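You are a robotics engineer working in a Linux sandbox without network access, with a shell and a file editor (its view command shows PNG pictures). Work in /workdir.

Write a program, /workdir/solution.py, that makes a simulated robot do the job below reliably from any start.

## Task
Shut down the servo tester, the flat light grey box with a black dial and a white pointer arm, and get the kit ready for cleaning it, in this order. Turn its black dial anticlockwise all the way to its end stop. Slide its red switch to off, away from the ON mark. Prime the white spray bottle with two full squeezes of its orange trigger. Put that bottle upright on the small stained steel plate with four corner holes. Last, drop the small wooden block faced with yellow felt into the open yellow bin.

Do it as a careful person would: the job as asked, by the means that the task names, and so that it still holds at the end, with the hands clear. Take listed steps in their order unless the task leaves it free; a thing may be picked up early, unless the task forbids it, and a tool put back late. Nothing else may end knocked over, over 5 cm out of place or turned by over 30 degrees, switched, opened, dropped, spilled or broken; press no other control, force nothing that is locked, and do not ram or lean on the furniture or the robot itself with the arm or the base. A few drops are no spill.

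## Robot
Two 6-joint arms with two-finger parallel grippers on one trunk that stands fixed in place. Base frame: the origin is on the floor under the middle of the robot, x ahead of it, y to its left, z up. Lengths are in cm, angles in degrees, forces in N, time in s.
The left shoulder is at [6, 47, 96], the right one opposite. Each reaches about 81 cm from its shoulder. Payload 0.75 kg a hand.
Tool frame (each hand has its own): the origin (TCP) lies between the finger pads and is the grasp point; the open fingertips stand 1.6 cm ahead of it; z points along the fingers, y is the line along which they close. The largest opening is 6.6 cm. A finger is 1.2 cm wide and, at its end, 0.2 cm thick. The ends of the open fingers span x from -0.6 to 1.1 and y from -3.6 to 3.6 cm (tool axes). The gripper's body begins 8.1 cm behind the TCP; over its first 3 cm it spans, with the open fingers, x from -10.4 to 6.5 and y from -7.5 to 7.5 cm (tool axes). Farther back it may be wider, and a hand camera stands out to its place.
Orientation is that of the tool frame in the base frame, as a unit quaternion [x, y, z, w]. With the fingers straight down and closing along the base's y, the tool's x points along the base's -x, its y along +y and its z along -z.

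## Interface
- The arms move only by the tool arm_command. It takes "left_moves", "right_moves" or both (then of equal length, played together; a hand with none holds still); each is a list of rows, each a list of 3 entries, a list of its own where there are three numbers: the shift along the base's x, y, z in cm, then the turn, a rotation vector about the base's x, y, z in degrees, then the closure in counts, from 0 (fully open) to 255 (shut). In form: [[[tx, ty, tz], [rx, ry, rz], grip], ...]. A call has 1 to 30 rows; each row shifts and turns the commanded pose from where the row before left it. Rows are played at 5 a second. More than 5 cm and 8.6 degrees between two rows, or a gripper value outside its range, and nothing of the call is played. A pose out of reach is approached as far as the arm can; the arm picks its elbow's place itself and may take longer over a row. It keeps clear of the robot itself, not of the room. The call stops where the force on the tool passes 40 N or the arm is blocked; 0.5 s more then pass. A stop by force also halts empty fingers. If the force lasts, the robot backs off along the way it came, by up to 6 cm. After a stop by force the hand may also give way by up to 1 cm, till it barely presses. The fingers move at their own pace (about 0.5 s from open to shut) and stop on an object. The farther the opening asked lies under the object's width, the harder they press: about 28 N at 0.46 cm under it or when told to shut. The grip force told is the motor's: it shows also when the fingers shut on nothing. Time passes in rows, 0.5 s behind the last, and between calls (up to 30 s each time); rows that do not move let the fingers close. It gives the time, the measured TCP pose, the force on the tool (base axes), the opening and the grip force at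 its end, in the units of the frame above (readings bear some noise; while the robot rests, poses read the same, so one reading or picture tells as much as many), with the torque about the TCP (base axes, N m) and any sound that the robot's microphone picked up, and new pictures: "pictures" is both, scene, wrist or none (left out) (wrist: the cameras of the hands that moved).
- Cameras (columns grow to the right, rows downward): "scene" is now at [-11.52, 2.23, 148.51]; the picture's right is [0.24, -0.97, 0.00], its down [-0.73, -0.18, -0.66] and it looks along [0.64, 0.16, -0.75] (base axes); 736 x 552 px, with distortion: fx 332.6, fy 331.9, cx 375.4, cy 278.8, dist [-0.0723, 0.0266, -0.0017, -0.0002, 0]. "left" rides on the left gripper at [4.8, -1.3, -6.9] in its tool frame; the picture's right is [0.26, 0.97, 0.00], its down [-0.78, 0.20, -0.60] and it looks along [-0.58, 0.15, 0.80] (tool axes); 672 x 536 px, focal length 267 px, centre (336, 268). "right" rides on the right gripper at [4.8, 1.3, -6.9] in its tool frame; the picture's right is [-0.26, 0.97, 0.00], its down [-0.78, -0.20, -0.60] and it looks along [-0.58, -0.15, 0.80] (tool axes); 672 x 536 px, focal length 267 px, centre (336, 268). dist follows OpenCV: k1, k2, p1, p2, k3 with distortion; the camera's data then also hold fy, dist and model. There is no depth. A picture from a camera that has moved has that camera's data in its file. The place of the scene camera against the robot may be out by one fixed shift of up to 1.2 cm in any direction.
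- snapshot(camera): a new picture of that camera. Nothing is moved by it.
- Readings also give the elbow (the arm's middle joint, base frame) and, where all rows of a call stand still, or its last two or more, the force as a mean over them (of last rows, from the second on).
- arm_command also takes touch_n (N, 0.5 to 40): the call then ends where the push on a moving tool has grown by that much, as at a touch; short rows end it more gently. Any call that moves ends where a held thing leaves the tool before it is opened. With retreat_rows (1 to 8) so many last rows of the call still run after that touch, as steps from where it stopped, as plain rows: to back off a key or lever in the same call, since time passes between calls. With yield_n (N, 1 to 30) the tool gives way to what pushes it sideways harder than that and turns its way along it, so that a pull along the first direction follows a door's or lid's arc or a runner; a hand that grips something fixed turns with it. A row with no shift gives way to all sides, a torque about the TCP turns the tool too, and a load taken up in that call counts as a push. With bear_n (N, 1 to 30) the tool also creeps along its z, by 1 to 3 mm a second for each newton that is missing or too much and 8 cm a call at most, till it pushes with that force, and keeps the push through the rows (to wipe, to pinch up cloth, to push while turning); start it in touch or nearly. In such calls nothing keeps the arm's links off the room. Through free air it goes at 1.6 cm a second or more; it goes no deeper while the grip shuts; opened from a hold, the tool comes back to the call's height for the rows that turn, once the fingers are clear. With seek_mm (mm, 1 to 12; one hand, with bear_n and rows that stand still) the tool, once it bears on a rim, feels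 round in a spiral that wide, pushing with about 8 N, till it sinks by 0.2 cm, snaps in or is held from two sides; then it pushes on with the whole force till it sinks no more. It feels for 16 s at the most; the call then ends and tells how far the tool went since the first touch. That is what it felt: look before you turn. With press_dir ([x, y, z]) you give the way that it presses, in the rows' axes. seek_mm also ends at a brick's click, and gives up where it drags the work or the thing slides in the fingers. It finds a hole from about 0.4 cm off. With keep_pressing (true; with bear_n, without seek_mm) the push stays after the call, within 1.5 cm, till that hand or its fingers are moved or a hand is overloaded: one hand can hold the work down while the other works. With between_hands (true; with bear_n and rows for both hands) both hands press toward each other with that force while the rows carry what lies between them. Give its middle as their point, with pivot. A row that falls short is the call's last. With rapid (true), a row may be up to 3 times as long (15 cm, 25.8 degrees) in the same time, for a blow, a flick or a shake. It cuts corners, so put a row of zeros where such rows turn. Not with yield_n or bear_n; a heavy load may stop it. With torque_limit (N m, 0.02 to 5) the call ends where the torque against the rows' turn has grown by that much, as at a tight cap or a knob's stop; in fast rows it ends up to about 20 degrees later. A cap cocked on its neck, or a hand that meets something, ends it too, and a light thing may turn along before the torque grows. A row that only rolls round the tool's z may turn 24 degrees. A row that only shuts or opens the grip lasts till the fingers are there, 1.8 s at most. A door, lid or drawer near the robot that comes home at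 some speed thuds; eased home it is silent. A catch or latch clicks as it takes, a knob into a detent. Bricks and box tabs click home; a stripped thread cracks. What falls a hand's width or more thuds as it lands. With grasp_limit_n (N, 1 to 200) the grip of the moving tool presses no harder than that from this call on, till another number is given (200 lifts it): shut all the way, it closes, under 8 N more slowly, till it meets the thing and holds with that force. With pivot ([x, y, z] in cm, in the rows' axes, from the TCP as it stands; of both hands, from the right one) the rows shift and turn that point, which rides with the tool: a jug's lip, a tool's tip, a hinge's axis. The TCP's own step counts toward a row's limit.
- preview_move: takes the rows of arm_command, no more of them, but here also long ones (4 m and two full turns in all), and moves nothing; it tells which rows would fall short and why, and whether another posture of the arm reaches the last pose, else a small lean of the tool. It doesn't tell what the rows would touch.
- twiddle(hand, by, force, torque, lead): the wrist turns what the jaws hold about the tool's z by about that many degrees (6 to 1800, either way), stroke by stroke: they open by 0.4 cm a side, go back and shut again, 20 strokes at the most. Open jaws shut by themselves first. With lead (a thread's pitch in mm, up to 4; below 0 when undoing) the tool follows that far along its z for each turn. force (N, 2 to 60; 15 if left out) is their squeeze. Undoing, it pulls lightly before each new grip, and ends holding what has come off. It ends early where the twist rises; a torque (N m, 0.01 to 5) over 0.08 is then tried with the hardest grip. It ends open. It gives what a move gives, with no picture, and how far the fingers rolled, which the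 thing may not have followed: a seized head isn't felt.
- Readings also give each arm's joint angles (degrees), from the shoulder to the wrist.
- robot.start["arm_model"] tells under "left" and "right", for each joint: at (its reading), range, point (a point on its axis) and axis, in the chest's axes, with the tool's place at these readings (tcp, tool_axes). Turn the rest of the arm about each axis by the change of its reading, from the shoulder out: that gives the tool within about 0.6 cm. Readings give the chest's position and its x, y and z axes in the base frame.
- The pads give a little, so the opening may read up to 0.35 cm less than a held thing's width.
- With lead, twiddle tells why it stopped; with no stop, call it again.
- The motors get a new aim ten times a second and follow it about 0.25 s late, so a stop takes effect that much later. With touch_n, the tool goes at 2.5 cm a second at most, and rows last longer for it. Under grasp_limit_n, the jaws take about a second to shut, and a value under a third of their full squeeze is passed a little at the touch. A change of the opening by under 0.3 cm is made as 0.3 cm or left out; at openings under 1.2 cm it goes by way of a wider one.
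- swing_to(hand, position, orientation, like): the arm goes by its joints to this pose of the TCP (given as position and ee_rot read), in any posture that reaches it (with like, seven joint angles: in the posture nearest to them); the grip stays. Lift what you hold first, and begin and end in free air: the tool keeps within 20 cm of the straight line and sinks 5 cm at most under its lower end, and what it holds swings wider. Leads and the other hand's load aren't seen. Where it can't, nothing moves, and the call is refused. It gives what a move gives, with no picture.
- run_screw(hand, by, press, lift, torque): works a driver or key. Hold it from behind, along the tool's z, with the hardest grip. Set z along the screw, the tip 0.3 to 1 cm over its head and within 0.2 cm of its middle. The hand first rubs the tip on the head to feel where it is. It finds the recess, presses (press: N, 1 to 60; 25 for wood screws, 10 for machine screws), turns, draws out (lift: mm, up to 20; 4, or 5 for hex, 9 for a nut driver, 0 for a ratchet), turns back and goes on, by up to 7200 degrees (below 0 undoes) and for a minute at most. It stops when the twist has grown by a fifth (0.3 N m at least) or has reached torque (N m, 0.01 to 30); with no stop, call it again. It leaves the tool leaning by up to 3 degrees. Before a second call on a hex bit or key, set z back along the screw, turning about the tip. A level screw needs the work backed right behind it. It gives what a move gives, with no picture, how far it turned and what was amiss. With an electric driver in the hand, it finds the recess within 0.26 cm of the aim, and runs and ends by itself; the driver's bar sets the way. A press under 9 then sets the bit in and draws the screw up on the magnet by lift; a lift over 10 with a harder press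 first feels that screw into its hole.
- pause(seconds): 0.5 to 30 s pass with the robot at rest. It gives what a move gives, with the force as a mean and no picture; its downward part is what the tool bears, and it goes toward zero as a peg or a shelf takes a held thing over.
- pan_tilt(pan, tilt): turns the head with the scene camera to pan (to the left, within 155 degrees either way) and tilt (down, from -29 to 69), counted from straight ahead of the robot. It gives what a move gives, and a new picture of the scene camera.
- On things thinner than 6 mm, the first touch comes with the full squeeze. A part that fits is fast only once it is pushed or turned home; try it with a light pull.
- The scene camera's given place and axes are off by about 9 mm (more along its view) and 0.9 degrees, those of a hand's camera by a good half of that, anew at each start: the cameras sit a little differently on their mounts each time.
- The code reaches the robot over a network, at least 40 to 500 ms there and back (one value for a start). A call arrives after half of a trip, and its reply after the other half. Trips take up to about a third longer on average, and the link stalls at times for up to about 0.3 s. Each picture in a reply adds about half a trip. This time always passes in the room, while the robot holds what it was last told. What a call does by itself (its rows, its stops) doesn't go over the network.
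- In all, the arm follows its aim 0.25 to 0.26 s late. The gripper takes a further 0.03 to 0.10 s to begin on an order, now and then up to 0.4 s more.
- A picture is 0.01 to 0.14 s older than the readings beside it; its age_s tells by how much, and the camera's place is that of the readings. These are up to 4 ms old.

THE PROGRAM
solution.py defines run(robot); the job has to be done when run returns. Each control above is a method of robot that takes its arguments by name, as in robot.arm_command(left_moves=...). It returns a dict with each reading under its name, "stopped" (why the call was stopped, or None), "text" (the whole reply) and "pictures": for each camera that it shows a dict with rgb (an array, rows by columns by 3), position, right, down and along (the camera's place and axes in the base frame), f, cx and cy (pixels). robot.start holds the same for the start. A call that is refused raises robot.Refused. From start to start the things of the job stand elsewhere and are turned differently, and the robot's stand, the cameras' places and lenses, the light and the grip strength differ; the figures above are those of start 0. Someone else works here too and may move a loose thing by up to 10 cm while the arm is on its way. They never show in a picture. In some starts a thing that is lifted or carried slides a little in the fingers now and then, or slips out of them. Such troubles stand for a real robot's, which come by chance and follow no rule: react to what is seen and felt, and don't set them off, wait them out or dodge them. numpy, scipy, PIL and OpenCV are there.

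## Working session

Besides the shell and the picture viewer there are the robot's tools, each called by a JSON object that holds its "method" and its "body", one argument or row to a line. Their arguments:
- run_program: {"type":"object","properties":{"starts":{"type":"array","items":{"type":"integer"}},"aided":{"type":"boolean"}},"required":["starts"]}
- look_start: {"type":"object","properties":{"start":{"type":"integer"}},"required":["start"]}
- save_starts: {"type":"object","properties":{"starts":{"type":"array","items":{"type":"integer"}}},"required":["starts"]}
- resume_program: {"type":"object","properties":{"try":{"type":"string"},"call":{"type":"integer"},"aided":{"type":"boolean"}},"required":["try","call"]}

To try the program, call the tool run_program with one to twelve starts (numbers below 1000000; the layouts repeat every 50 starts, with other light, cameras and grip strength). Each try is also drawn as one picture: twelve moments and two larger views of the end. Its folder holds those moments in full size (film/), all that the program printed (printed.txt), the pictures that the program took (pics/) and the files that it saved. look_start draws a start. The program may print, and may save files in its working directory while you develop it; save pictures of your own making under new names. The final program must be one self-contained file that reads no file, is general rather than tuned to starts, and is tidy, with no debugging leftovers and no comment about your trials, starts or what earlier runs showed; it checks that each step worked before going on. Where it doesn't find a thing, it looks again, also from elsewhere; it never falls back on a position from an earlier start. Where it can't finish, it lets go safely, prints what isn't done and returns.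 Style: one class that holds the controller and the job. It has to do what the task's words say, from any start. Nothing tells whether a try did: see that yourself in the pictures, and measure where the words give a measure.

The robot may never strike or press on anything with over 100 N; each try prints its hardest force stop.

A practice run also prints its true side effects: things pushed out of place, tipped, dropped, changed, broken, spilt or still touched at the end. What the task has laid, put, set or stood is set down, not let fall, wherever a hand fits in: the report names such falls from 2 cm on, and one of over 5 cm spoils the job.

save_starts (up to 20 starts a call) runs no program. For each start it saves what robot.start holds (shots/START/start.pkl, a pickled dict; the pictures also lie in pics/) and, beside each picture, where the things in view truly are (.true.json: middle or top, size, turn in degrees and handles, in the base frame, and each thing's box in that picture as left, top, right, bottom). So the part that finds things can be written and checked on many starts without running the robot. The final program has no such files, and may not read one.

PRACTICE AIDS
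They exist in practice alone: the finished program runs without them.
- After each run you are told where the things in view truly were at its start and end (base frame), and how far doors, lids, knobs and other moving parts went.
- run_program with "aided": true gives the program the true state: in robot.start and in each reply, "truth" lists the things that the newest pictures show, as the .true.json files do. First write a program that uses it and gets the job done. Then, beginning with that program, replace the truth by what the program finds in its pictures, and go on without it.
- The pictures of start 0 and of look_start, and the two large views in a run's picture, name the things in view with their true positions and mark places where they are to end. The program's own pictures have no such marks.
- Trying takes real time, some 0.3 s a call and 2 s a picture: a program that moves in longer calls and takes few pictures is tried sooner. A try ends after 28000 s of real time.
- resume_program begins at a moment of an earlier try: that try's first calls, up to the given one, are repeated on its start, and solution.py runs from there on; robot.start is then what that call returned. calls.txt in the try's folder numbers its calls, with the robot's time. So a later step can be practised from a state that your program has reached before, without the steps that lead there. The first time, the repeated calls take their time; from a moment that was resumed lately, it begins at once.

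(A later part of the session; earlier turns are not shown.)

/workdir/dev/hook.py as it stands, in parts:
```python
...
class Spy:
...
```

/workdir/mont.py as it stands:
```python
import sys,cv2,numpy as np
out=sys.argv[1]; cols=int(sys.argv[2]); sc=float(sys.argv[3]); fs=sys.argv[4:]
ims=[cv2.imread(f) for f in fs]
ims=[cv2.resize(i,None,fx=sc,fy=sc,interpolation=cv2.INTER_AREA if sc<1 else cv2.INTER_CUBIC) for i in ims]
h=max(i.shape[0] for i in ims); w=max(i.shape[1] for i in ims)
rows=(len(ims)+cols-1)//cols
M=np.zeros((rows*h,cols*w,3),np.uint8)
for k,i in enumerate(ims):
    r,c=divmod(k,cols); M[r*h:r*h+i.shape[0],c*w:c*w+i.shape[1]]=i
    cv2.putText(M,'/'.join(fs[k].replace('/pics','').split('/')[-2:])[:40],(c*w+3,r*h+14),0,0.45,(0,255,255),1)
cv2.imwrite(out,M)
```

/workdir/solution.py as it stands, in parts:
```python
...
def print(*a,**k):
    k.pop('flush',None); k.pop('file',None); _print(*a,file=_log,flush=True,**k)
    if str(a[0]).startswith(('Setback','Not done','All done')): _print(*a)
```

```bash
cd /workdir; cat src/d_steps.py; cat dev/hook.py; cat lg.sh; cat dev/edit.py
```

```text
    # ------------------------------------------------------------ carrying

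    def bottle_options(self, goals):
        """Ways to take the bottle by its neck, clear of the trigger, to one of the goals (cost, pose)."""
        start = self.bottle.pose
        grasps = [*product(range(-70, 71, 20), (60, 75, 88)), (180, 88)]
        for (heading, lean), (cost, goal) in product(grasps, goals):
            grasp = grasp_at((0, 0, NECK_Z), heading, lean, 0.2)
            if all(abs(bearing((pose @ grasp)[:2, 2])) < 115 for pose in (start, goal)):
                yield option(cost + abs(lean - 80) / 40 + (heading / 180) ** 2, grasp,
                             raised(start, 2), raised(goal, 2), goal)

    def block_options(self, goals):
        """Ways to take the block from above, across its width, to one of the goals (cost, pose)."""
        start = self.block.pose
        for side, lean, (cost, goal) in product((0, 180), (0, 15, 30, 45), goals):
            yield option(cost + lean / 60, grasp_at((0, 0, BLOCK_GRIP_Z), side, lean, 0.6),
                         raised(start, 8), raised(goal, 5), goal)

    def plate_goals(self):
        centre, own = self.plate.pose[:3, 3], bearing(self.bottle.pose[:2, 0])
        for change in range(-120, 121, 20):
            across = abs(wrap(own + change - bearing(self.plate.pose[:2, 0]), 180))
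            yield (abs(change) / 150 + across / 150,
                   shift(centre[0], centre[1], BENCH_Z + PLATE_TOP) @ turn('z', own + change))

    def bin_goals(self):
        for side, skew, tip in product((0, 180), (0, -10, 10), (0, -14, 14, -28, 28)):
            height = BIN_RIM + 1.3 - BLOCK_GRIP_Z + 2.7 * abs(np.sin(np.radians(tip)))
            yield (abs(skew) / 20 + abs(tip) / 20, self.bin.pose @ shift(0, 0, height) @ turn('z', side + skew)
                   @ about((0, 0, 1.85), turn('x', tip)))

    def pick_up(self, plan):
        """Grasp the bottle or the block and lift it clear of the bench."""
        hand, thing = plan.hand, plan.thing
        opening, least, most = (4.8, 2, 3.3) if thing is self.bottle else (OPEN_GAP, 3.9, 4.9)
        self.approach(plan, opening)
        self.close_in(plan)
        self.pinch(hand, 200, least, most)
        hand.load = Record(thing=thing, grasp=inv(thing.pose) @ hand.pose @ hand.skew, origin=thing.pose,
                           height=thing.pose[2, 3], opening=opening, width=hand.gap)
        self.carry(hand, raised(thing.pose, 2.2))

    def carry(self, hand, *stations):
        """Move what the hand holds through the stations, and see that it is still held."""
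        load = hand.load
        try:
            self.move(hand, *(station @ load.grasp for station in stations), pace=1.5)
        finally:
            load.thing.pose = hand.pose @ hand.skew @ inv(load.grasp)
        if hand.gap < load.width - 1:
            raise RuntimeError(f'the {load.thing.name} has slipped out')

    def route(self, hand, goal):
        """Stations that take what the hand holds to the goal, as low as the things on the way allow."""
        thing, start = hand.load.thing, hand.load.thing.pose
        points = np.vstack([part.points for part in thing.parts])
        others = [other for other in self.things if other not in (thing, self.plate)]
        way = goal[:3, 3] - start[:3, 3]
        side = np.cross(way, (0, 0, 1)) / max(norm(way[:2]), 1e-3)
        flip, routes = np.sign(hand.joints[4]), []
        for height, aside in product(BENCH_Z + np.array([0, 5.5, 8]), (0, -4, 4, -8, 8, -13, 13)):
            stations = [raised(pose, max(0, height - pose[2, 3]))
                        for pose in (start, shift(aside * side) @ between(start, goal, 0.5), goal)]
            path = straight([start, *stations, goal], 3)
            postures = np.array([solve(hand, pose @ hand.load.grasp @ inv(hand.skew), flip) for pose in path])
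            if joint_room(postures) > 2 and abs(np.diff(postures, axis=0)).max() < 40:
                corners = np.vstack([apply(pose, points) for pose in path])
                room = min(self.distance(np.c_[corners, np.zeros(len(corners))], others),
                           self.clearance(hand, postures, thing))
                routes.append(((height - BENCH_Z) / 3 + abs(aside) / 10 + max(0, 3 - room) ** 2, stations))
        if not routes:
            raise RuntimeError('no way to carry it there')
        return [*min(routes, key=lambda route: route[0])[1], goal]

    def free_spots(self, thing, wish):
        """Places on the bare bench with room all round, those nearest to the wished place first."""
        grid = bench_grid(3)
        disc = np.array([(x, y, 0) for x, y in product(np.arange(-7, 7.1, 1.4), repeat=2) if np.hypot(x, y) < 7.2])
        view = self.bench.view
        bare = sample(self.bench.likeness, project(view, apply(inv(view.pose), grid[:, None] + disc))) > 0.1
        others = [other for other in self.things if other is not thing]
        spots = grid[bare.mean(1) > 0.95]
        return [spot for spot in spots[np.argsort(norm(spots[:, :2] - wish, axis=1))]
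                if self.distance(np.array([[*spot, 8]]), others) > 0 and norm(spot - thing.pose[:3, 3]) > 4]

    def relocate(self, thing, wish, suits):
        """Move the bottle or the block to a free place, from where suits() finds a plan for what comes next."""
        start = thing.pose
        options = self.bottle_options if thing is self.bottle else self.block_options
        for spot in self.free_spots(thing, wish)[:24:2]:
            for change in (0, -35, 35, -70, 70):
                goal = shift(spot) @ turn('z', bearing(start[:2, 0]) + change)
                plan = self.plan(thing, options([(0, goal)]))
                thing.pose = goal
                good = plan and suits()
                thing.pose = start
                if good:
                    return self.transfer(plan)
        raise RuntimeError(f'no place to move the {thing.name} to')

    def transfer(self, plan):
        """Pick the thing up and set it down at the plan's last station."""
        hand, goal = plan.hand, plan.stations[-1]
        self.pick_up(plan)
        self.carry(hand, *self.route(hand, raised(goal, 1.7)))
        self.look_at_load(hand)
        self.settle(hand, raised(goal, 1.2) @ hand.load.grasp, 0.3)
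        self.set_down(hand, goal)

    # ------------------------------------------------------------ the steps
    # A step gives True once it has seen its result, and else is run again.

    def tester_plan(self, options):
        """Plan work on the tester; if the bottle stands in the way, move that aside and give None."""
        self.survey(self.tester, self.bottle)
        plan = self.plan(self.tester, options())
        if not plan:
            self.relocate(self.bottle, self.tester.pose[:2, 3] + (-3, 28), lambda: self.plan(self.tester, options()))
        return plan

    def dial_options(self):
        for heading, lean, stroke in product(range(-180, 180, 15), (0, 12, 24, 36), (90, 46)):
            yield option(lean / 50 + (stroke < 90), grasp_at(DIAL, heading, lean, 0.75),
                         *(self.tester.pose @ about(DIAL, turn('z', share * stroke)) for share in (0.5, 1)))

    def turn_dial(self):
        plan = self.tester_plan(self.dial_options)
        if not plan:
            return False
        hand, tester = plan.hand, self.tester
        view = self.approach(plan, 4.2)
        mark = dial_mark(view, inv(view.pose) @ tester.pose)
        if mark is None:
            raise RuntimeError('the mark on the dial does not show')
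        stroke = min(bearing((inv(plan.origin) @ plan.stations[-1])[:2, 0]), max(wrap(DIAL_STOP - mark), 0) + 9)
        self.close_in(plan)
        self.pinch(hand, 8, 1.7, 2.7)
        held = inv(tester.pose) @ hand.pose @ hand.skew
        self.move(hand, *(tester.pose @ about(DIAL, turn('z', angle)) @ held for angle in np.linspace(0, stroke, 19)[1:]),
                  pace=4)
        self.grip(hand, 4.2)
        self.move(hand, backed(hand.pose @ hand.skew, 4))
        self.grip(hand, OPEN_GAP)
        self.doubt[6:, 6:] += np.diag(HAND_DOUBT ** 2)
        view = self.look(hand, tester, (0.5, 0.5, 0, 0, 0, 4))
        mark = dial_mark(view, inv(view.pose) @ tester.pose)
        return mark is not None and abs(mark - DIAL_STOP) < 5

    def switch_options(self):
        knob = np.r_[SWITCH_ON[:2], SWITCH_TOP]
        for heading, lean in product(range(-180, 180, 15), (0, 12, 24, 36)):
            depth = 1.6 - (0.38 - 0.5 * np.sin(np.radians(lean))) / np.cos(np.radians(lean))
            yield option(lean / 50 + abs(wrap(heading, 90)) / 30, grasp_at(knob, heading, lean, depth),
                         self.tester.pose @ shift(-SWITCH_TRAVEL))

    def switch_off(self):
        plan = self.tester_plan(self.switch_options)
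        if not plan:
            return False
        hand, tester = plan.hand, self.tester
        view = self.approach(plan, 3.2)
        slid = switch_travel(view, inv(view.pose) @ tester.pose, self.rng) or 0.0
        if slid < 0.85 * SWITCH_TRAVEL:
            plan.grasp = shift(-slid) @ plan.grasp
            self.close_in(plan)
            self.pinch(hand, 200, 0.7, 2.1)
            start = hand.pose @ hand.skew
            end = tester.pose @ shift(slid - SWITCH_TRAVEL - 0.5) @ inv(tester.pose) @ start
            self.move(hand, raised(start, -1), raised(end, -1), end, pace=0.3)
            self.grip(hand, 3.2)
            self.move(hand, backed(hand.pose @ hand.skew, 4))
        self.grip(hand, OPEN_GAP)
        tester.parts = tester_model(SWITCH_TRAVEL)
        view = self.look(hand, tester, (0.5, 0.5, 0, 0, 0, 4))
        slid = switch_travel(view, inv(view.pose) @ tester.pose, self.rng) or 0.0
        tester.parts = tester_model(slid)
        return slid > 0.85 * SWITCH_TRAVEL

    def trigger_options(self):
        for side, lean in product((-90, 90), (55, 65, 75, 88)):
            grasp = grasp_at((TRIGGER_OPEN, 0, TRIGGER_Z), side, lean, 0.4)
            if abs(bearing((self.bottle.pose @ grasp)[:2, 2])) < 115:
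                yield option(abs(lean - 80) / 30, grasp)

    def prime_bottle(self):
        bottle = self.bottle
        self.survey(bottle)
        plan = self.plan(bottle, self.trigger_options())
        if not plan:
            self.relocate(bottle, (46, -5), lambda: self.plan(bottle, self.trigger_options()))
            return False
        hand = plan.hand
        self.approach(plan, OPEN_GAP)
        self.close_in(plan)
        while self.squeezes < 2:
            start = hand.pose @ hand.skew
            back = bottle.pose[:3, 0] * (TRIGGER_SHUT - TRIGGER_OPEN)
            stages = [shift(share * back) @ start for share in (0.1, 0.5, 1, 1, 1)]
            heard = self.move(hand, *stages, openings=[5.7, 5.1, 4.4, 0, 0])
            full = 'click' in heard or 4 < hand.gap < 4.9
            self.squeezes += full
            self.move(hand, *stages[1::-1], start, openings=[5.1, 5.7, OPEN_GAP])
            self.look(hand, bottle, (0.4, 0.4, 0.1, 1.5, 1.5, 4))
            self.settle(hand, bottle.pose @ plan.grasp, 0.2)
            if not full:
                raise RuntimeError('the trigger did not go all the way')
        return True

    def on_plate(self):
        offset = (inv(self.plate.pose) @ self.bottle.pose)[:2, 3]
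        return (abs(offset) < (2.5, 1.5)).all()

    def sight(self, thing):
        """Measure from near where a low thing lies."""
        plan = self.plan(thing, [option(lean / 50, grasp_at((0, 0, 0), heading, lean, 0) @ shift(0, 0, -4))
                                 for heading, lean in product(range(0, 360, 30), (0, 20, 40))])
        if plan:
            self.grip(plan.hand, OPEN_GAP)
            self.travel(plan.hand, plan.start)
            plan.hand.skew = np.eye(4)
            self.first_look(plan.hand, thing)
            self.park(plan.hand)

    def place_bottle(self):
        bottle, plate = self.bottle, self.plate
        self.survey(bottle, plate)
        if self.on_plate():
            return True
        self.sight(plate)
        plan = self.plan(bottle, self.bottle_options(list(self.plate_goals())))
        if plan:
            self.transfer(plan)
        else:
            self.relocate(bottle, (plate.pose[0, 3] - 8, -4),
                          lambda: self.plan(bottle, self.bottle_options(list(self.plate_goals()))))
        return False

    def drop_block(self):
        block, box = self.block, self.bin
        self.survey(block, box, self.bottle)
        plan = self.plan(block, self.block_options(list(self.bin_goals())))
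        if not plan:
            self.relocate(block, (box.pose[0, 3] - 10, 14),
                          lambda: self.plan(block, self.block_options(list(self.bin_goals()))))
            return False
        hand, in_bin = plan.hand, inv(box.pose) @ plan.stations[-1]
        self.pick_up(plan)
        self.carry(hand, *self.route(hand, raised(box.pose @ in_bin, 5)))
        self.look_at_load(hand)
        self.first_look(hand, box)
        self.settle(hand, raised(box.pose @ in_bin, 2.5) @ hand.load.grasp, 0.25)
        self.look(hand, box)
        self.settle(hand, box.pose @ in_bin @ hand.load.grasp, 0.25)
        self.release(hand, 5.8)
        self.move(hand, raised(hand.pose @ hand.skew, 4))
        self.grip(hand, OPEN_GAP)
        block.pose = None
        view = self.look(hand, box, (0.5, 0.5, 0, 0, 0, 4))
        return bin_filled(view, inv(view.pose) @ box.pose)


def run(robot):
    Job(robot).run()


import sys, time, json, traceback
sys.path.insert(0, '/workdir/dev')
import lib
np.set_printoptions(linewidth=200, suppress=True, precision=2)
G = globals()


class Spy:
    def __init__(s, robot):
        s.r = robot; s.start = robot.start; s.Refused = robot.Refused; s.truth = {}; s.n = 0; s.note(robot.start); s.time = 0
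    def note(s, r):
        for t in r.get('truth', []): s.truth[t['name']] = t
        s.time = r.get('time', getattr(s, 'time', 0))
        return r
    def __getattr__(s, name):
        def f(**k):
            s.n += 1
            r = s.note(getattr(s.r, name)(**k))
            if 'heard' in r.get('text', ''): print('      [%d] heard' % s.n, r['text'].split('heard')[-1][:60].strip())
            if r.get('stopped'): print('      [%d] STOPPED' % s.n, r['stopped'])
            return r
        return f


class DevJob(Job):
    ims = []
    def say(s, *a): print('%5.1f [%d]' % (s.robot.time, s.robot.n), *a, flush=True)
    def err(s, thing):
        if thing.pose is None: return '-'
        try: T = lib.true_pose(G, s.robot.truth, thing.name)
        except KeyError: return '(%.1f %.1f %.1f y%.0f t%.0f)' % (*thing.pose[:3, 3], bearing(thing.pose[:2, 0]), tilt_of(thing.pose))
        e = thing.pose[:3, 3] - T[:3, 3]
        return 'err(%.1f %.1f %.1f y%.0f t%.0f)' % (*e, wrap(bearing(thing.pose[:2, 0]) - bearing(T[:2, 0]), 360 if thing.name in ('bottle', 'tester') else 180), tilt_of(thing.pose))
    def attempt(s, name, step):
        def logged():
            s.say('==', name)
            r = step(); s.say('   ->', r); return r
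        return super().attempt(name, logged)
    def survey(s, *needed):
        t = time.process_time()
        try: super().survey(*needed)
        finally: s.say('survey %.1fs' % (time.process_time() - t), ' '.join('%s %.2f %s' % (t.name, t.merit, s.err(t)) for t in s.things))
    def plan(s, thing, options, hands=None):
        t = time.process_time(); p = super().plan(thing, options, hands)
        if p:
            z = p.poses[1][:3, 2]
            s.say('plan %.1fs' % (time.process_time() - t), thing.name, p.hand.name, 'flip', p.flip, 'cost %.2f' % p.cost, 'heading %.0f lean %.0f' % (bearing(-p.poses[1][:2, 0] + z[:2]), 180 - tilt_of(p.poses[1])), p.start.round())
        else: s.say('plan', thing.name, 'none')
        return p
    def look(s, hand, thing, loose=None):
        try: return super().look(hand, thing, loose)
        finally:
            f, parts, view, place = LAST
            s.say('  look', thing.name, 'score %.2f seen %.2f' % (f.score, f.seen), s.err(thing), 'd', f.state[[0, 1, 2, 5]], 'skew', step_between(np.eye(4), hand.skew)[1].round(1), 'mount %.2f' % hand.mount_score)
            s.keep(thing.name)
    def keep(s, name):
        f, parts, view, place = LAST
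        s.ims.append(lib.label(lib.draw(G, parts, view, place(f.state) if not hasattr(f, 'placed') else f.placed, 300, 25), '%d %s %.2f' % (s.robot.n, name, f.score)))
    def look_at_load(s, hand):
        super().look_at_load(hand); f = LAST[0]; s.say('  load score %.2f seen %.2f' % (f.score, f.seen), f.state); s.keep('load')
    def close_in(s, plan):
        super().close_in(plan); m, r = step_between(plan.hand.pose @ plan.hand.skew, plan.thing.pose @ plan.grasp); s.say('  closed in, miss', m, r.round(1))
    def pinch(s, hand, *a):
        try: super().pinch(hand, *a)
        finally: s.say('  pinch gap', hand.gap)
    def move(s, hand, *goals, **k):
        r = super().move(hand, *goals, **k)
        if k.get('openings'): s.say('  squeeze gap', hand.gap)
        if k.get('pace') in (0.3, 0.5): s.say('  slow move miss', step_between(hand.pose @ hand.skew, goals[-1])[0], 'gap', hand.gap)
        return r


def _wrap(name):
    f = G[name]
    def g(*a, **k):
        r = f(*a, **k); print('        ', name, r); return r
    G[name] = g
for _n in ('dial_mark', 'switch_travel', 'bin_filled'): _wrap(_n)
_locate = locate
LAST = None
def locate(parts, view, place, cov, rng, effort=8):
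    f = _locate(parts, view, place, cov, rng, effort)
    f.placed = place(f.state)
    v = Record(**vars(view))
    G['LAST'] = (f, parts, v, place)
    return f


def run(robot):
    job = DevJob(Spy(robot))
    try: job.run()
    except Exception: traceback.print_exc(file=sys.stdout); raise
    finally:
        if job.ims: lib.sheet(job.ims, 'looks.png', 6)
        print('cpu %.0f s' % time.process_time())
#!/bin/bash
# lg.sh run from count
sed -n "/$2/,\$p" runs/$1/log.txt | grep -v "^ *dial_mark\|^ *switch_travel" | head -${3:-30} | sed -e 's/err//g; s/score //; s/ mount / m/; s/  */ /g; s/\[ /[/g' | cut -c1-${4:-170}
def edit(name,*pairs):
    p=f'/workdir/src/{name}.py'; s=open(p).read()
    for a,b in zip(pairs[::2],pairs[1::2]):
        assert s.count(a)==1,(s.count(a),a)
        s=s.replace(a,b)
    open(p,'w').write(s)
def block(name,start,end,new):
    p=f'/workdir/src/{name}.py'; s=open(p).read(); assert s.count(start)==1,(s.count(start),start)
    a=s.index(start); b=s.index(end,a+1) if end else len(s)
    open(p,'w').write(s[:a]+new+s[b:])
```

```bash
cd /workdir; ls runs | tail -12; ls runs/012_start2 runs/012_start2/film; ls runs/012_start2/pics | tr '\n' ' '; ./lg.sh 012_start2 "== prime" 30
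```

```text
009_start8
010_start1
010_start16
010_start2
010_start24
010_start5
010_start6
011_start0
012_start1
012_start2
012_start24
012_start5
runs/012_start2:
calls.txt
film
film.png
log.txt
looks.png
pics
printed.txt
solution.py

runs/012_start2/film:
00_0s.png
01_46s.png
02_91s.png
03_150s.png
04_198s.png
05_253s.png
06_314s.png
07_326s.png
08_368s.png
09_411s.png
10_450s.png
11_489s.png
000_left.json 000_left.png 000_right.json 000_right.png 000_scene.json 000_scene.png 004_scene.json 004_scene.png 005_scene.json 005_scene.png 010_right.json 010_right.png 014_right.json 014_right.png 016_right.json 016_right.png 031_right.json 031_right.png 036_scene.json 036_scene.png 041_right.json 041_right.png 044_right.json 044_right.png 047_right.json 047_right.png 061_right.json 061_right.png 066_scene.json 066_scene.png 072_right.json 072_right.png 076_right.json 076_right.png 078_right.json 078_right.png 088_right.json 088_right.png 093_right.json 093_right.png 100_scene.json 100_scene.png 101_scene.json 101_scene.png 102_scene.json 102_scene.png 106_right.json 106_right.png 114_left.json 114_left.png 120_right.json 120_right.png 124_left.json 124_left.png 127_scene.json 127_scene.png 128_scene.json 128_scene.png 129_scene.json 129_scene.png 130_scene.json 130_scene.png 134_right.json 134_right.png 141_left.json 141_left.png 147_right.json 147_right.png 152_left.json 152_left.png 160_right.json 160_right.png 163_right.json 163_right.png 169_scene.json 169_scene.png 170_scene.json 170_scene.png 171_scene.json 171_scene.png 172_scene.json 172_scene.png 176_right.json 176_right.png 183_left.json 183_left.png 188_right.json 188_right.png 193_left.json 193_left.png 195_scene.json 195_scene.png 196_scene.json 196_scene.png 197_scene.json 197_scene.png 198_scene.json 198_scene.png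 202_right.json 202_right.png 209_left.json 209_left.png 214_right.json 214_right.png 219_left.json 219_left.png 221_scene.json 221_scene.png 222_scene.json 222_scene.png 223_scene.json 223_scene.png 224_scene.json 224_scene.png 228_right.json 228_right.png 234_left.json 234_left.png 240_right.json 240_right.png 244_left.json 244_left.png 246_scene.json 246_scene.png 247_scene.json 247_scene.png 248_scene.json 248_scene.png 249_scene.json 249_scene.png 253_right.json 253_right.png 259_left.json 259_left.png 265_right.json 265_right.png 269_left.json 269_left.png 271_scene.json 271_scene.png 272_scene.json 272_scene.png 273_scene.json 273_scene.png 274_scene.json 274_scene.png 278_right.json 278_right.png 284_left.json 284_left.png 290_right.json 290_right.png 294_left.json 294_left.png 296_scene.json 296_scene.png 297_scene.json 297_scene.png 298_scene.json 298_scene.png 299_scene.json 299_scene.png 303_right.json 303_right.png 309_left.json 309_left.png 315_right.json 315_right.png 319_left.json 319_left.png  85.5 [54] == prime the bottle
 85.5 [55] survey 1.9s bottle 0.31 (-0.9 -0.7 0.0 y2 t0) block 0.44 (0.2 -1.3 0.0 y-0 t0) bin 0.38 (0.6 -1.4 0.0 y3 t0) tester 0.27 (-0.3 -0.4 0.0 y0 t0) plate 0.27 (-0.2
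 85.5 [55] plan 0.0s bottle right flip -1 cost 0.31 heading 31 lean 88 [4. -13. 143. -40. -45. 30.]
 95.6 [60] look bottle 0.66 seen 0.99 (-0.0 -0.8 0.1 y1 t0) d [-0.57 -0.68 0.09 -0.84] skew [-0.1 2.2 -3.9] m0.77
 99.3 [63] look bottle 0.63 seen 0.98 (-0.1 -0.8 0.1 y2 t0) d [0.07 0.03 0.05 0.35] skew [-0.3 1.7 -4. ] m0.80
101.7 [65] look bottle 0.58 seen 0.93 (-0.1 -0.7 0.1 y2 t0) d [0.11 0.01 0.01 0.13] skew [-0.7 1.5 -4.1] m0.85
108.8 [70] closed in, miss [-0.06 -0.06 0.03] [0.1 -0. 0.2]
 [71] heard : click
110.8 [71] squeeze gap 4.71
112.3 [72] squeeze gap 6.57
112.3 [73] look bottle 0.29 seen 0.76 (-0.1 -0.9 0.1 y1 t0) d [0.18 0.04 -0.01 -0.47] skew [-0.9 1.6 -4.2] m0.85
 [75] heard : click
116.3 [75] squeeze gap 4.71
117.9 [76] squeeze gap 6.61
117.9 [77] look bottle 0.28 seen 0.78 (0.1 -0.9 0.2 y2 t1) d [0.29 -0.13 0.05 1.24] skew [-0.9 1.6 -4.4] m0.85
119.8 [78] -> True
128.5 [82] == put the bottle on the plate
168.4 [105] survey 8.8s bottle 0.00 (-3.1 3.5 0.2 y-82 t1) block 0.46 (1.0 -1.4 0.0 y-1 t0) bin 0.38 (0.0 -1.7 0.0 y1 t0) tester 0.31 (0.5 -0.5 0.0 y0 t0) plate 0.28 (0.7
Setback (put the bottle on the plate): the bottle is not to be seen
168.4 [105] == put the bottle on the plate
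211.4 [129] survey 8.9s bottle 0.14 (-6.2 26.1 0.0 y174 t0) block 0.42 (1.1 -1.4 0.0 y-0 t0) bin 0.37 (1.5 -1.5 0.0 y2 t0) tester 0.22 (0.5 -0.4 0.0 y0 t0) plate 0.23 (1.
211.4 [129] plan plate none
211.4 [129] plan 0.3s bottle right flip 1 cost 0.69 heading 7 lean 75 [64. 12. 100. -86. 55. 106.]
220.8 [135] look bottle 0.37 seen 0.99 (-5.2 27.4 -0.0 y171 t0) d [1.3 1.02 -0.03 -3.04] skew [-0.7 -0.7 2.4] m0.85
224.2 [138] look bottle 0.25 seen 0.98 (-5.2 27.4 -0.0 y171 t0) d [-0.2 -0.54 -0. -2.18] skew [-0.7 -0.7 2.4] m0.85
Setback (put the bottle on the plate): the bottle is not where it was
232.7 [142] == put the bottle on the plate
273.9 [166] survey 7.9s bottle 0.00 (-5.2 27.4 -0.0 y171 t0) block 0.42 (2.0 -0.1 0.0 y-0 t0) bin 0.37 (2.4 -0.2 0.0 y2 t0) tester 0.28 (1.5 0.9 0.0 y0 t0) plate 0.25 (2.
Setback (put the bottle on the plate): the bottle is not to be seen
273.9 [166] == put the bottle on the plate
```

```bash
cd /workdir; sed -n 66,84p runs/012_start2/calls.txt | cut -c1-900; rm -f m.png; python3 mont.py m.png 2 1.0 runs/012_start2/pics/0{78,88,93}_right.png runs/012_start2/pics/100_scene.png
```

```text
66 103.8 s arm_command
67 105.0 s arm_command
68 106.2 s arm_command
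69 107.5 s arm_command
70 108.8 s arm_command
71 110.8 s arm_command
72 112.3 s arm_command
73 112.7 s snapshot
74 114.3 s arm_command
75 116.3 s arm_command
76 117.9 s arm_command
77 118.3 s snapshot
78 119.8 s arm_command
79 122.1 s arm_command
80 124.6 s swing_to
81 126.6 s swing_to
82 128.5 s swing_to
83 128.9 s snapshot
84 132.8 s pan_tilt
```

View /workdir/m.png

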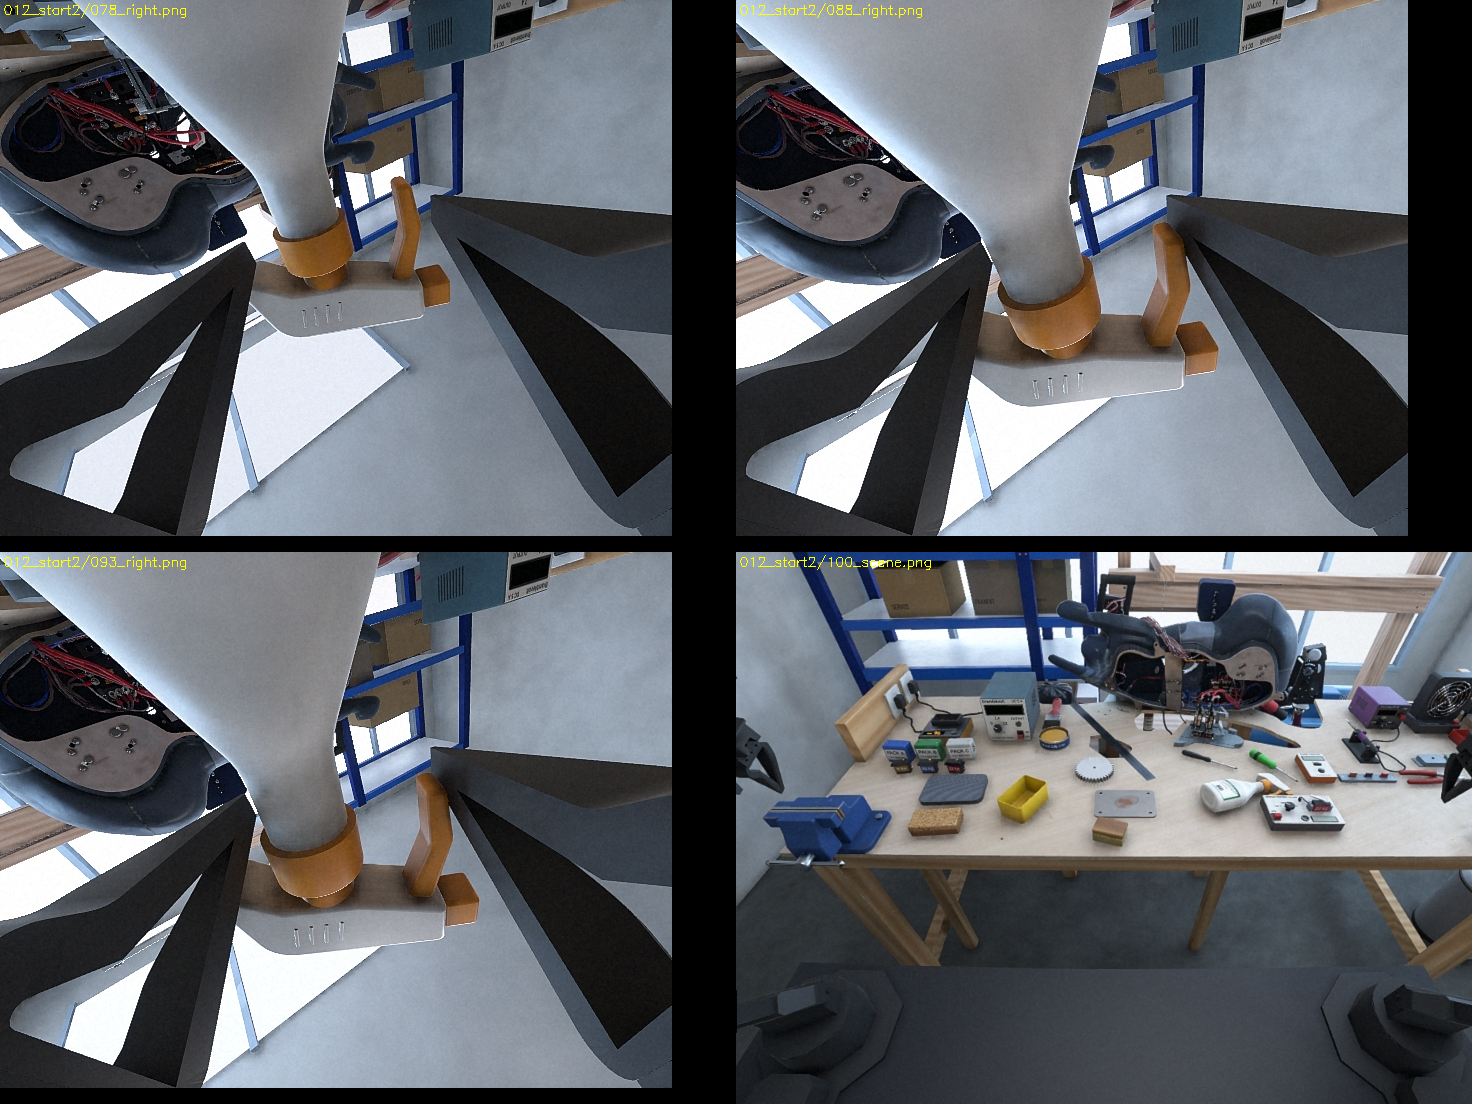

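```bash
cd /workdir; cat build.sh; cat dev/lib.py; cat > dev/exp.py <<'EOF'


def run(robot):
    spy = Spy(robot)
    def show(tag):
        r = spy.snapshot(camera='scene')
        t = [t for t in r['truth'] if 'bottle' in t['name']]
        print(tag, r['right_position'], r['right_joint angles'], t)
    show('resumed')
    r = spy.pause(seconds=2)
    show('later')
EOF
cat src/a_base.py src/b_arm.py src/c_job.py src/d_steps.py dev/hook.py dev/exp.py > solution.py
```

```text
#!/bin/bash
cd /workdir
python - "$1" <<'PY'
import sys
r=lambda n:open(f'/workdir/src/{n}.py').read()
s=r('a_base')+'\n\n'+r('b_arm')+'\n\n'+r('c_job')+'\n'+r('d_steps')
if sys.argv[1]=='dev':
    h=open('/workdir/dev/hook.py').read()
    s+=h+"\n\n_print=print\n_log=open('log.txt','w')\ndef print(*a,**k):\n    k.pop('flush',None); k.pop('file',None); _print(*a,file=_log,flush=True,**k)\n    if str(a[0]).startswith(('Setback','Not done','All done')): _print(*a)\n"
open('/workdir/solution.py','w').write(s); compile(s,'s','exec'); print(len(s.splitlines()),'lines')
PY
import sys,json,pickle,glob,os,time
import numpy as np, cv2
np.set_printoptions(linewidth=200,suppress=True,precision=2)
def source(*names):
    return '\n\n'.join(open(f'/workdir/src/{n}.py').read() for n in names)
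def pic(path):
    j=json.load(open(path.replace('.png','.json'))); j['rgb']=cv2.imread(path)[...,::-1].copy(); return j
def truth(s):
    th={}
    for c in ['left','right','scene']:
        for t in json.load(open(f'/workdir/shots/{s}/pics/000_{c}.true.json'))['things']: th[t['name']]=t
    return th
NAMES=dict(tester='servo tester',bottle='flux remover bottle',plate='steel plate',block='felt block',bin='parts bin')
def true_pose(G,th,name):
    shift,turn=G['shift'],G['turn']
    if name=='tester' and 'servo tester' not in th:
        c=th['servo dial']['centre']; return shift(c[0]+.6,c[1]-3.9,90)
    t=th[NAMES[name]]; T=shift(t['centre'][0],t['centre'][1],90)
    if name=='tester': return T@turn('z',t['yaw']+90)
    if name=='bottle': return T@turn('z',t['yaw']+180)@shift(-.8)
    return T@turn('z',t['yaw'])
def draw(G,parts,view,placed,size=300,pad=10):
    P,N,W=G['outline'](parts,view,placed,700); uv=G['project'](view,G['apply'](placed,P)); h,w=view.log.shape[:2]
    uv=uv[(uv>0).all(1)&(uv<[w,h]).all(1)]
    rgb=(np.exp(view.log)-15).clip(0,255); rgb[view.hidden>0]=rgb[view.hidden>0]*[1,1,.5]+[0,0,60]; rgb=rgb.astype('u1')
    if len(uv)<2: uv=np.array([[0,0],[w,h]])
    l,t=np.maximum(uv.min(0)-pad,0).astype(int); r,b=np.minimum(uv.max(0)+pad,[w,h]).astype(int); S=size/max(r-l,b-t)
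    im=cv2.resize(rgb[t:b,l:r,::-1],None,fx=S,fy=S,interpolation=cv2.INTER_CUBIC)
    for p in uv: cv2.circle(im,tuple(((p-[l,t]+.5)*S).astype(int).tolist()),0,(0,255,0),-1)
    return im
def label(im,text):
    cv2.putText(im,text,(2,12),0,.42,(0,0,0),3); cv2.putText(im,text,(2,12),0,.42,(0,255,255),1); return im
def sheet(ims,out,cols):
    h=max(i.shape[0] for i in ims); w=max(i.shape[1] for i in ims); M=np.zeros((((len(ims)+cols-1)//cols)*h,cols*w,3),'u1')
    for k,i in enumerate(ims): M[k//cols*h:k//cols*h+i.shape[0],k%cols*w:k%cols*w+i.shape[1]]=i
    cv2.imwrite(out,M)
```

{"method": "resume_program", "body": {
  "try": "012_start2",
  "call": 79,
  "aided": true
}}

```text
start 2: the program crashed; ended at 123 s after 1 calls; force stops 0; side effects: spray trigger is still touched; spray is still touched; picture: runs/013_start2/film.png
truly, at the start (base frame, cm): servo dial middle [52.4, -41.1, 94.3], turned to 80.0 degrees (shut 0.0, open 120.0); servo tester switch middle [50.6, -37.6, 93.8], slid to 1.0 (shut 0.0, open 1.0); flux remover bottle trigger middle [55.4, -26.0, 108.0], turned to -0.0 degrees (shut 0.0, open 20.0); flux remover bottle middle [56.9, -28.7, 101.2], turned -61.0 degrees; steel plate middle [57.0, -3.0, 90.2], turned -90.0 degrees; felt block middle [45.6, 0.6, 91.8], turned 73.0 degrees; parts bin middle [55.8, 21.4, 92.6], turned -28.0 degrees; vice screw bar middle [33.6, 62.0, 94.6], turned to 0.0 degrees (shut 0.0, open 200.0); vice jaw middle [41.1, 62.0, 97.0], slid to 0.0 (shut 0.0, open 8.0); sanding block middle [49.0, 41.0, 91.5], turned -85.0 degrees; sweep key middle [49.5, -44.2, 93.4], slid to -0.0 (shut 0.0, open 0.2); printed panel middle [62.0, 41.0, 90.6], turned -87.0 degrees; servo tester middle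 [53.0, -45.0, 92.7], turned -90.0 degrees
truly, at the end (base frame, cm): servo tester switch middle [48.9, -37.7, 93.8], slid to -0.0 (shut 0.0, open 1.0); flux remover bottle trigger middle [44.7, -32.0, 107.0], turned to -0.0 degrees (shut 0.0, open 20.0); flux remover bottle middle [49.0, -33.0, 101.0], turned -55.0 degrees; steel plate middle [57.0, -3.0, 90.2], turned -90.0 degrees; felt block middle [45.6, 0.6, 91.8], turned 73.0 degrees; parts bin middle [55.8, 21.4, 92.6], turned -28.0 degrees; servo tester middle [52.4, -45.1, 92.7], turned -89.0 degrees; vice screw bar middle [33.6, 62.0, 94.6], turned to 0.0 degrees (shut 0.0, open 200.0); vice jaw middle [41.1, 62.0, 97.0], slid to 0.0 (shut 0.0, open 8.0); test key middle [67.9, -56.0, 93.0], slid to -0.0 (shut 0.0, open 0.2); screwdriver middle [72.3, -44.8, 91.0], turned -145.0 degrees; sanding block middle [49.0, 41.0, 91.5], turned -85.0 degrees; fuse tester middle [71.0, -56.0, 91.6], turned -90.0 degrees; screwdriver middle [75.6, -27.3, 90.6], turned -119.0 degrees; right board plug middle [88.7, -28.8, 100.1], turned -90.0 degrees
truly, parts that move: servo dial turns from 0 (shut) to 120 (open) degrees: 80 at the start, -0 to 80 on the way, 0 at the end; servo tester switch slides from 0 (shut) to 10 (open) mm: 10 at the start, -0 to 10 on the way, -0 at the end; flux remover bottle trigger turns from 0 (shut) to 20 (open) degrees: -0 at the start, -0 to 20 on the way, -0 at the end; vice screw bar turns from 0 (shut) to 200 (open) degrees: 0 at the start, 0 to 0 on the way, 0 at the end; vice jaw slides from 0 (shut) to 80 (open) mm: 0 at the start, 0 to 0 on the way, 0 at the end; sweep key slides from 0 (shut) to 2 (open) mm: -0 at the start, -0 to -0 on the way, -0 at the end; test key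 slides from 0 (shut) to 2 (open) mm: -0 at the start, -0 to -0 on the way, -0 at the end
Traceback (most recent call last):
  File "solution.py", line 1336, in run
    show('resumed')
    ~~~~^^^^^^^^^^^
  File "solution.py", line 1335, in show
    print(tag, r['right_position'], r['right_joint angles'], t)
               ~^^^^^^^^^^^^^^^^^^
KeyError: 'right_position'
```

```bash
cd /workdir; cat > dev/exp.py <<'EOF'


def run(robot):
    spy = Spy(robot)
    r = spy.snapshot(camera='right')
    r = spy.snapshot(camera='scene')
    print([t for t in r['truth'] if 'bottle' in t['name']])
    r = spy.pause(seconds=0.5)
    print(r['text'])
EOF
cat src/a_base.py src/b_arm.py src/c_job.py src/d_steps.py dev/hook.py dev/exp.py > solution.py
```

```text
(no output)
```

{"method": "resume_program", "body": {
  "try": "012_start2",
  "call": 79,
  "aided": true
}}

```text
start 2: the program ran to its end; ended at 125 s after 3 calls; force stops 0; side effects: spray trigger is still touched; spray is still touched; picture: runs/014_start2/film.png
truly, at the start (base frame, cm): servo dial middle [52.4, -41.1, 94.3], turned to 80.0 degrees (shut 0.0, open 120.0); servo tester switch middle [50.6, -37.6, 93.8], slid to 1.0 (shut 0.0, open 1.0); flux remover bottle trigger middle [55.4, -26.0, 108.0], turned to -0.0 degrees (shut 0.0, open 20.0); flux remover bottle middle [56.9, -28.7, 101.2], turned -61.0 degrees; steel plate middle [57.0, -3.0, 90.2], turned -90.0 degrees; felt block middle [45.6, 0.6, 91.8], turned 73.0 degrees; parts bin middle [55.8, 21.4, 92.6], turned -28.0 degrees; vice screw bar middle [33.6, 62.0, 94.6], turned to 0.0 degrees (shut 0.0, open 200.0); vice jaw middle [41.1, 62.0, 97.0], slid to 0.0 (shut 0.0, open 8.0); sanding block middle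 [49.0, 41.0, 91.5], turned -85.0 degrees; sweep key middle [49.5, -44.2, 93.4], slid to -0.0 (shut 0.0, open 0.2); printed panel middle [62.0, 41.0, 90.6], turned -87.0 degrees; servo tester middle [53.0, -45.0, 92.7], turned -90.0 degrees
truly, at the end (base frame, cm): servo tester switch middle [48.9, -37.7, 93.8], slid to -0.0 (shut 0.0, open 1.0); flux remover bottle trigger middle [44.7, -32.0, 107.0], turned to -0.0 degrees (shut 0.0, open 20.0); flux remover bottle middle [49.0, -33.0, 101.0], turned -55.0 degrees; steel plate middle [57.0, -3.0, 90.2], turned -90.0 degrees; felt block middle [45.6, 0.6, 91.8], turned 73.0 degrees; parts bin middle [55.8, 21.4, 92.6], turned -28.0 degrees; servo tester middle [52.4, -45.1, 92.7], turned -89.0 degrees; vice screw bar middle [33.6, 62.0, 94.6], turned to 0.0 degrees (shut 0.0, open 200.0); vice jaw middle [41.1, 62.0, 97.0], slid to 0.0 (shut 0.0, open 8.0); test key middle [67.9, -56.0, 93.0], slid to -0.0 (shut 0.0, open 0.2); screwdriver middle [72.3, -44.8, 91.0], turned -145.0 degrees; sanding block middle [49.0, 41.0, 91.5], turned -85.0 degrees; fuse tester middle [71.0, -56.0, 91.6], turned -90.0 degrees; screwdriver middle [75.6, -27.3, 90.6], turned -119.0 degrees; right board plug middle [88.7, -28.8, 100.1], turned -90.0 degrees
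truly, parts that move: servo dial turns from 0 (shut) to 120 (open) degrees: 80 at the start, 0 to 80 on the way, 0 at the end; servo tester switch slides from 0 (shut) to 10 (open) mm: 10 at the start, -0 to 10 on the way, -0 at the end; flux remover bottle trigger turns from 0 (shut) to 20 (open) degrees: -0 at the start, -0 to -0 on the way, -0 at the end; vice screw bar turns from 0 (shut) to 200 (open) degrees: 0 at the start, 0 to 0 on the way, 0 at the end; vice jaw slides from 0 (shut) to 80 (open) mm: 0 at the start, 0 to 0 on the way, 0 at the end; sweep key slides from 0 (shut) to 2 (open) mm: -0 at the start, -0 to -0 on the way, -0 at the end; test key slides from 0 (shut) to 2 (open) mm: -0 at the start, -0 to -0 on the way, -0 at the end
[{'name': 'flux remover bottle trigger', 'centre': [44.7, -32.0, 107.0], 'handles': [[44.5, -31.3, 106.5]], 'moves': 'turns', 'axis': [-0.72, -0.54, -0.43], 'pivot': [44.1, -32.9, 109.1], 'now': -0.0, 'shut_open': [0.0, 20.0]}, {'name': 'flux remover bottle', 'centre': [49.0, -33.0, 101.0], 'size': [9.9, 5.2, 22.5], 'yaw': -55.0, 'tilt': 26, 'foot_top_z': [89.6, 112.5]}]
time: 124.8
left_position: [28.08, 52.05, 118.71]
left_ee_rot: [-0.003, 0.992, -0.002, 0.123]
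left_force: [0.3, 0.0, -0.4]
left_mean force: [0.24, -0.09, 0.13]
left_torque: [-0.02, 0.01, 0.02]
left_finger_gap: 6.61
left_gripper_force: 0.0
left_joint angles: [-16.6, -28.6, 0.0, 93.2, 4.3, 101.9, -14.9]
left_elbow: [-2.8, 44.39, 125.19]
right_position: [45.55, -34.96, 106.62]
right_ee_rot: [-0.155, 0.691, 0.217, 0.672]
right_force: [12.8, 3.2, -5.2]
right_mean force: [12.83, 4.01, -6.22]
right_torque: [-0.03, 0.3, -0.2]
right_finger_gap: 6.61
right_gripper_force: 0.8
right_joint angles: [4.8, -11.3, 0.0, 142.8, -36.1, -47.5, 31.3]
right_elbow: [6.0, -47.01, 126.6]
chest position: [-0.01, -0.01, 96.0]
chest axes: [[1.0, 0.0, -0.0001], [0.0, 1.0, 0.0], [0.0001, 0.0, 1.0]]
head pan, tilt: [0.0, 45.1]
```

```bash
cd /workdir; ls runs/014_start2/pics; rm -f m.png; python3 - <<'EOF'
import cv2,glob,numpy as np
a=cv2.imread(sorted(glob.glob('runs/014_start2/pics/*right.png'))[-1]); b=cv2.imread(sorted(glob.glob('runs/014_start2/pics/*scene.png'))[-1])
b=cv2.resize(b[130:330,430:680],None,fx=2.68,fy=2.68,interpolation=cv2.INTER_CUBIC)
cv2.imwrite('m.png',np.hstack([a,b]))
EOF
```

```text
100_right.json
100_right.png
101_scene.json
101_scene.png
```

View /workdir/m.png

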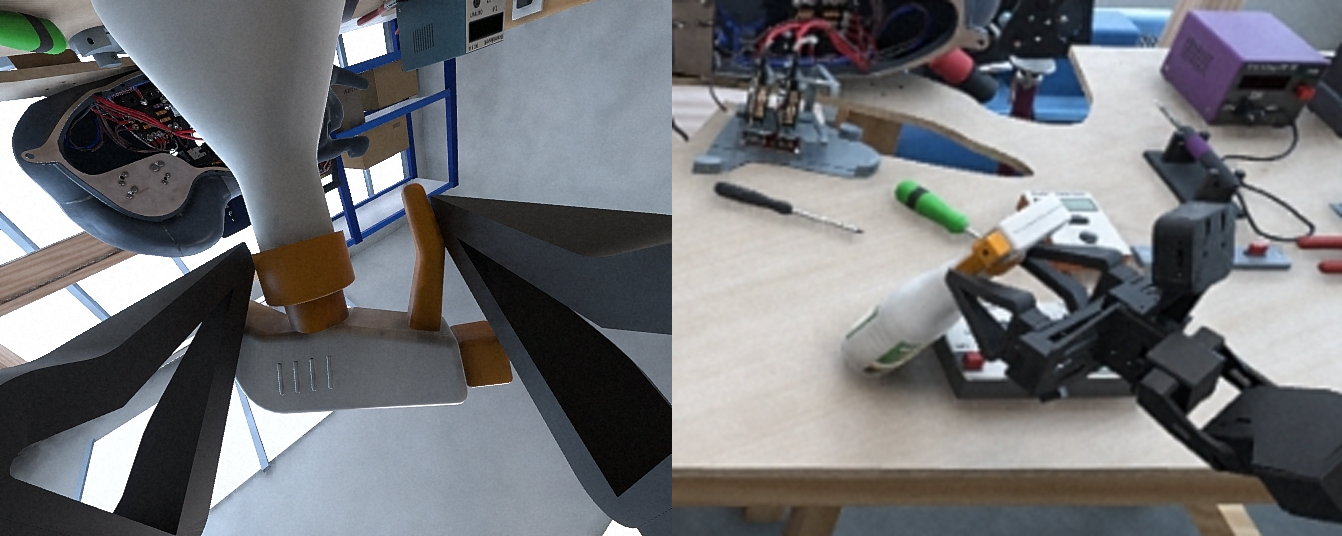

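```bash
cd /workdir; ./lg.sh 012_start24 "== turn" 12 260; ls runs/012_start24/pics | grep png | head -12 | tr '\n' ' '; rm -f m.png; python3 - <<'EOF'
import cv2,glob,numpy as np
a=cv2.imread('runs/012_start24/looks.png')[:300,:600]
f=sorted(glob.glob('runs/012_start24/pics/*right.png'))[1]
b=cv2.imread(f); print(f)
s=cv2.imread(sorted(glob.glob('runs/012_start24/pics/*scene.png'))[2])
M=np.zeros((552+300,1408,3),'u1'); M[:536,:672]=b; M[:552,672:]=s; M[552:552+a.shape[0],:a.shape[1]]=a
cv2.imwrite('m.png',M)
EOF
```

```text
 2.9 [2] == turn the dial to its stop
 4.2 [4] survey 4.9s bottle 0.41 (5.3 -0.9 0.0 y-4 t0) block 0.33 (4.2 -0.0 0.0 y-2 t0) bin 0.67 (5.1 1.3 0.0 y-1 t0) tester 0.32 (3.7 -1.0 0.0 y-1 t0) plate 0.26 (5.2 0.6 0.0 y-1 t0)
 4.2 [4] plan 0.1s tester right flip 1 cost 1.07 heading -31 lean 36 [29. 31. 54. -32. 77. 63.]
 13.8 [8] look tester 0.13 seen 0.99 (3.7 -1.0 0.0 y-1 t0) d [-2.84 -0. -0.08 2.23] skew [0. 0. 0.] m0.71
Setback (turn the dial to its stop): the tester is not where it was
 17.6 [10] == turn the dial to its stop
 17.6 [11] survey 1.2s bottle 0.43 (5.4 -0.9 0.0 y-4 t0) block 0.37 (4.2 -0.1 0.0 y-3 t0) bin 0.63 (5.1 1.3 0.0 y-1 t0) tester 0.32 (3.7 -1.0 0.0 y-1 t0) plate 0.21 (5.2 0.5 0.0 y-1 t0)
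 17.6 [11] plan 0.1s tester right flip 1 cost 1.08 heading -31 lean 36 [29. 31. 54. -32. 78. 63.]
 23.3 [15] look tester 0.13 seen 1.00 (3.7 -1.0 0.0 y-1 t0) d [-2.87 0.05 -0.08 2.33] skew [0. 0. 0.] m0.71
Setback (turn the dial to its stop): the tester is not where it was
 27.0 [17] == turn the dial to its stop
 27.0 [18] survey 1.1s bottle 0.42 (5.4 -0.9 0.0 y-4 t0) block 0.39 (4.2 -0.1 0.0 y-5 t0) bin 0.67 (5.1 1.3 0.0 y-1 t0) tester 0.29 (3.7 -1.0 0.0 y-1 t0) plate 0.26 (5.2 0.5 0.0 y-1 t0)
000_left.png 000_right.png 000_scene.png 003_scene.png 004_scene.png 009_right.png 013_scene.png 018_right.png 021_scene.png 026_right.png 029_scene.png 034_right.png runs/012_start24/pics/009_right.png
```

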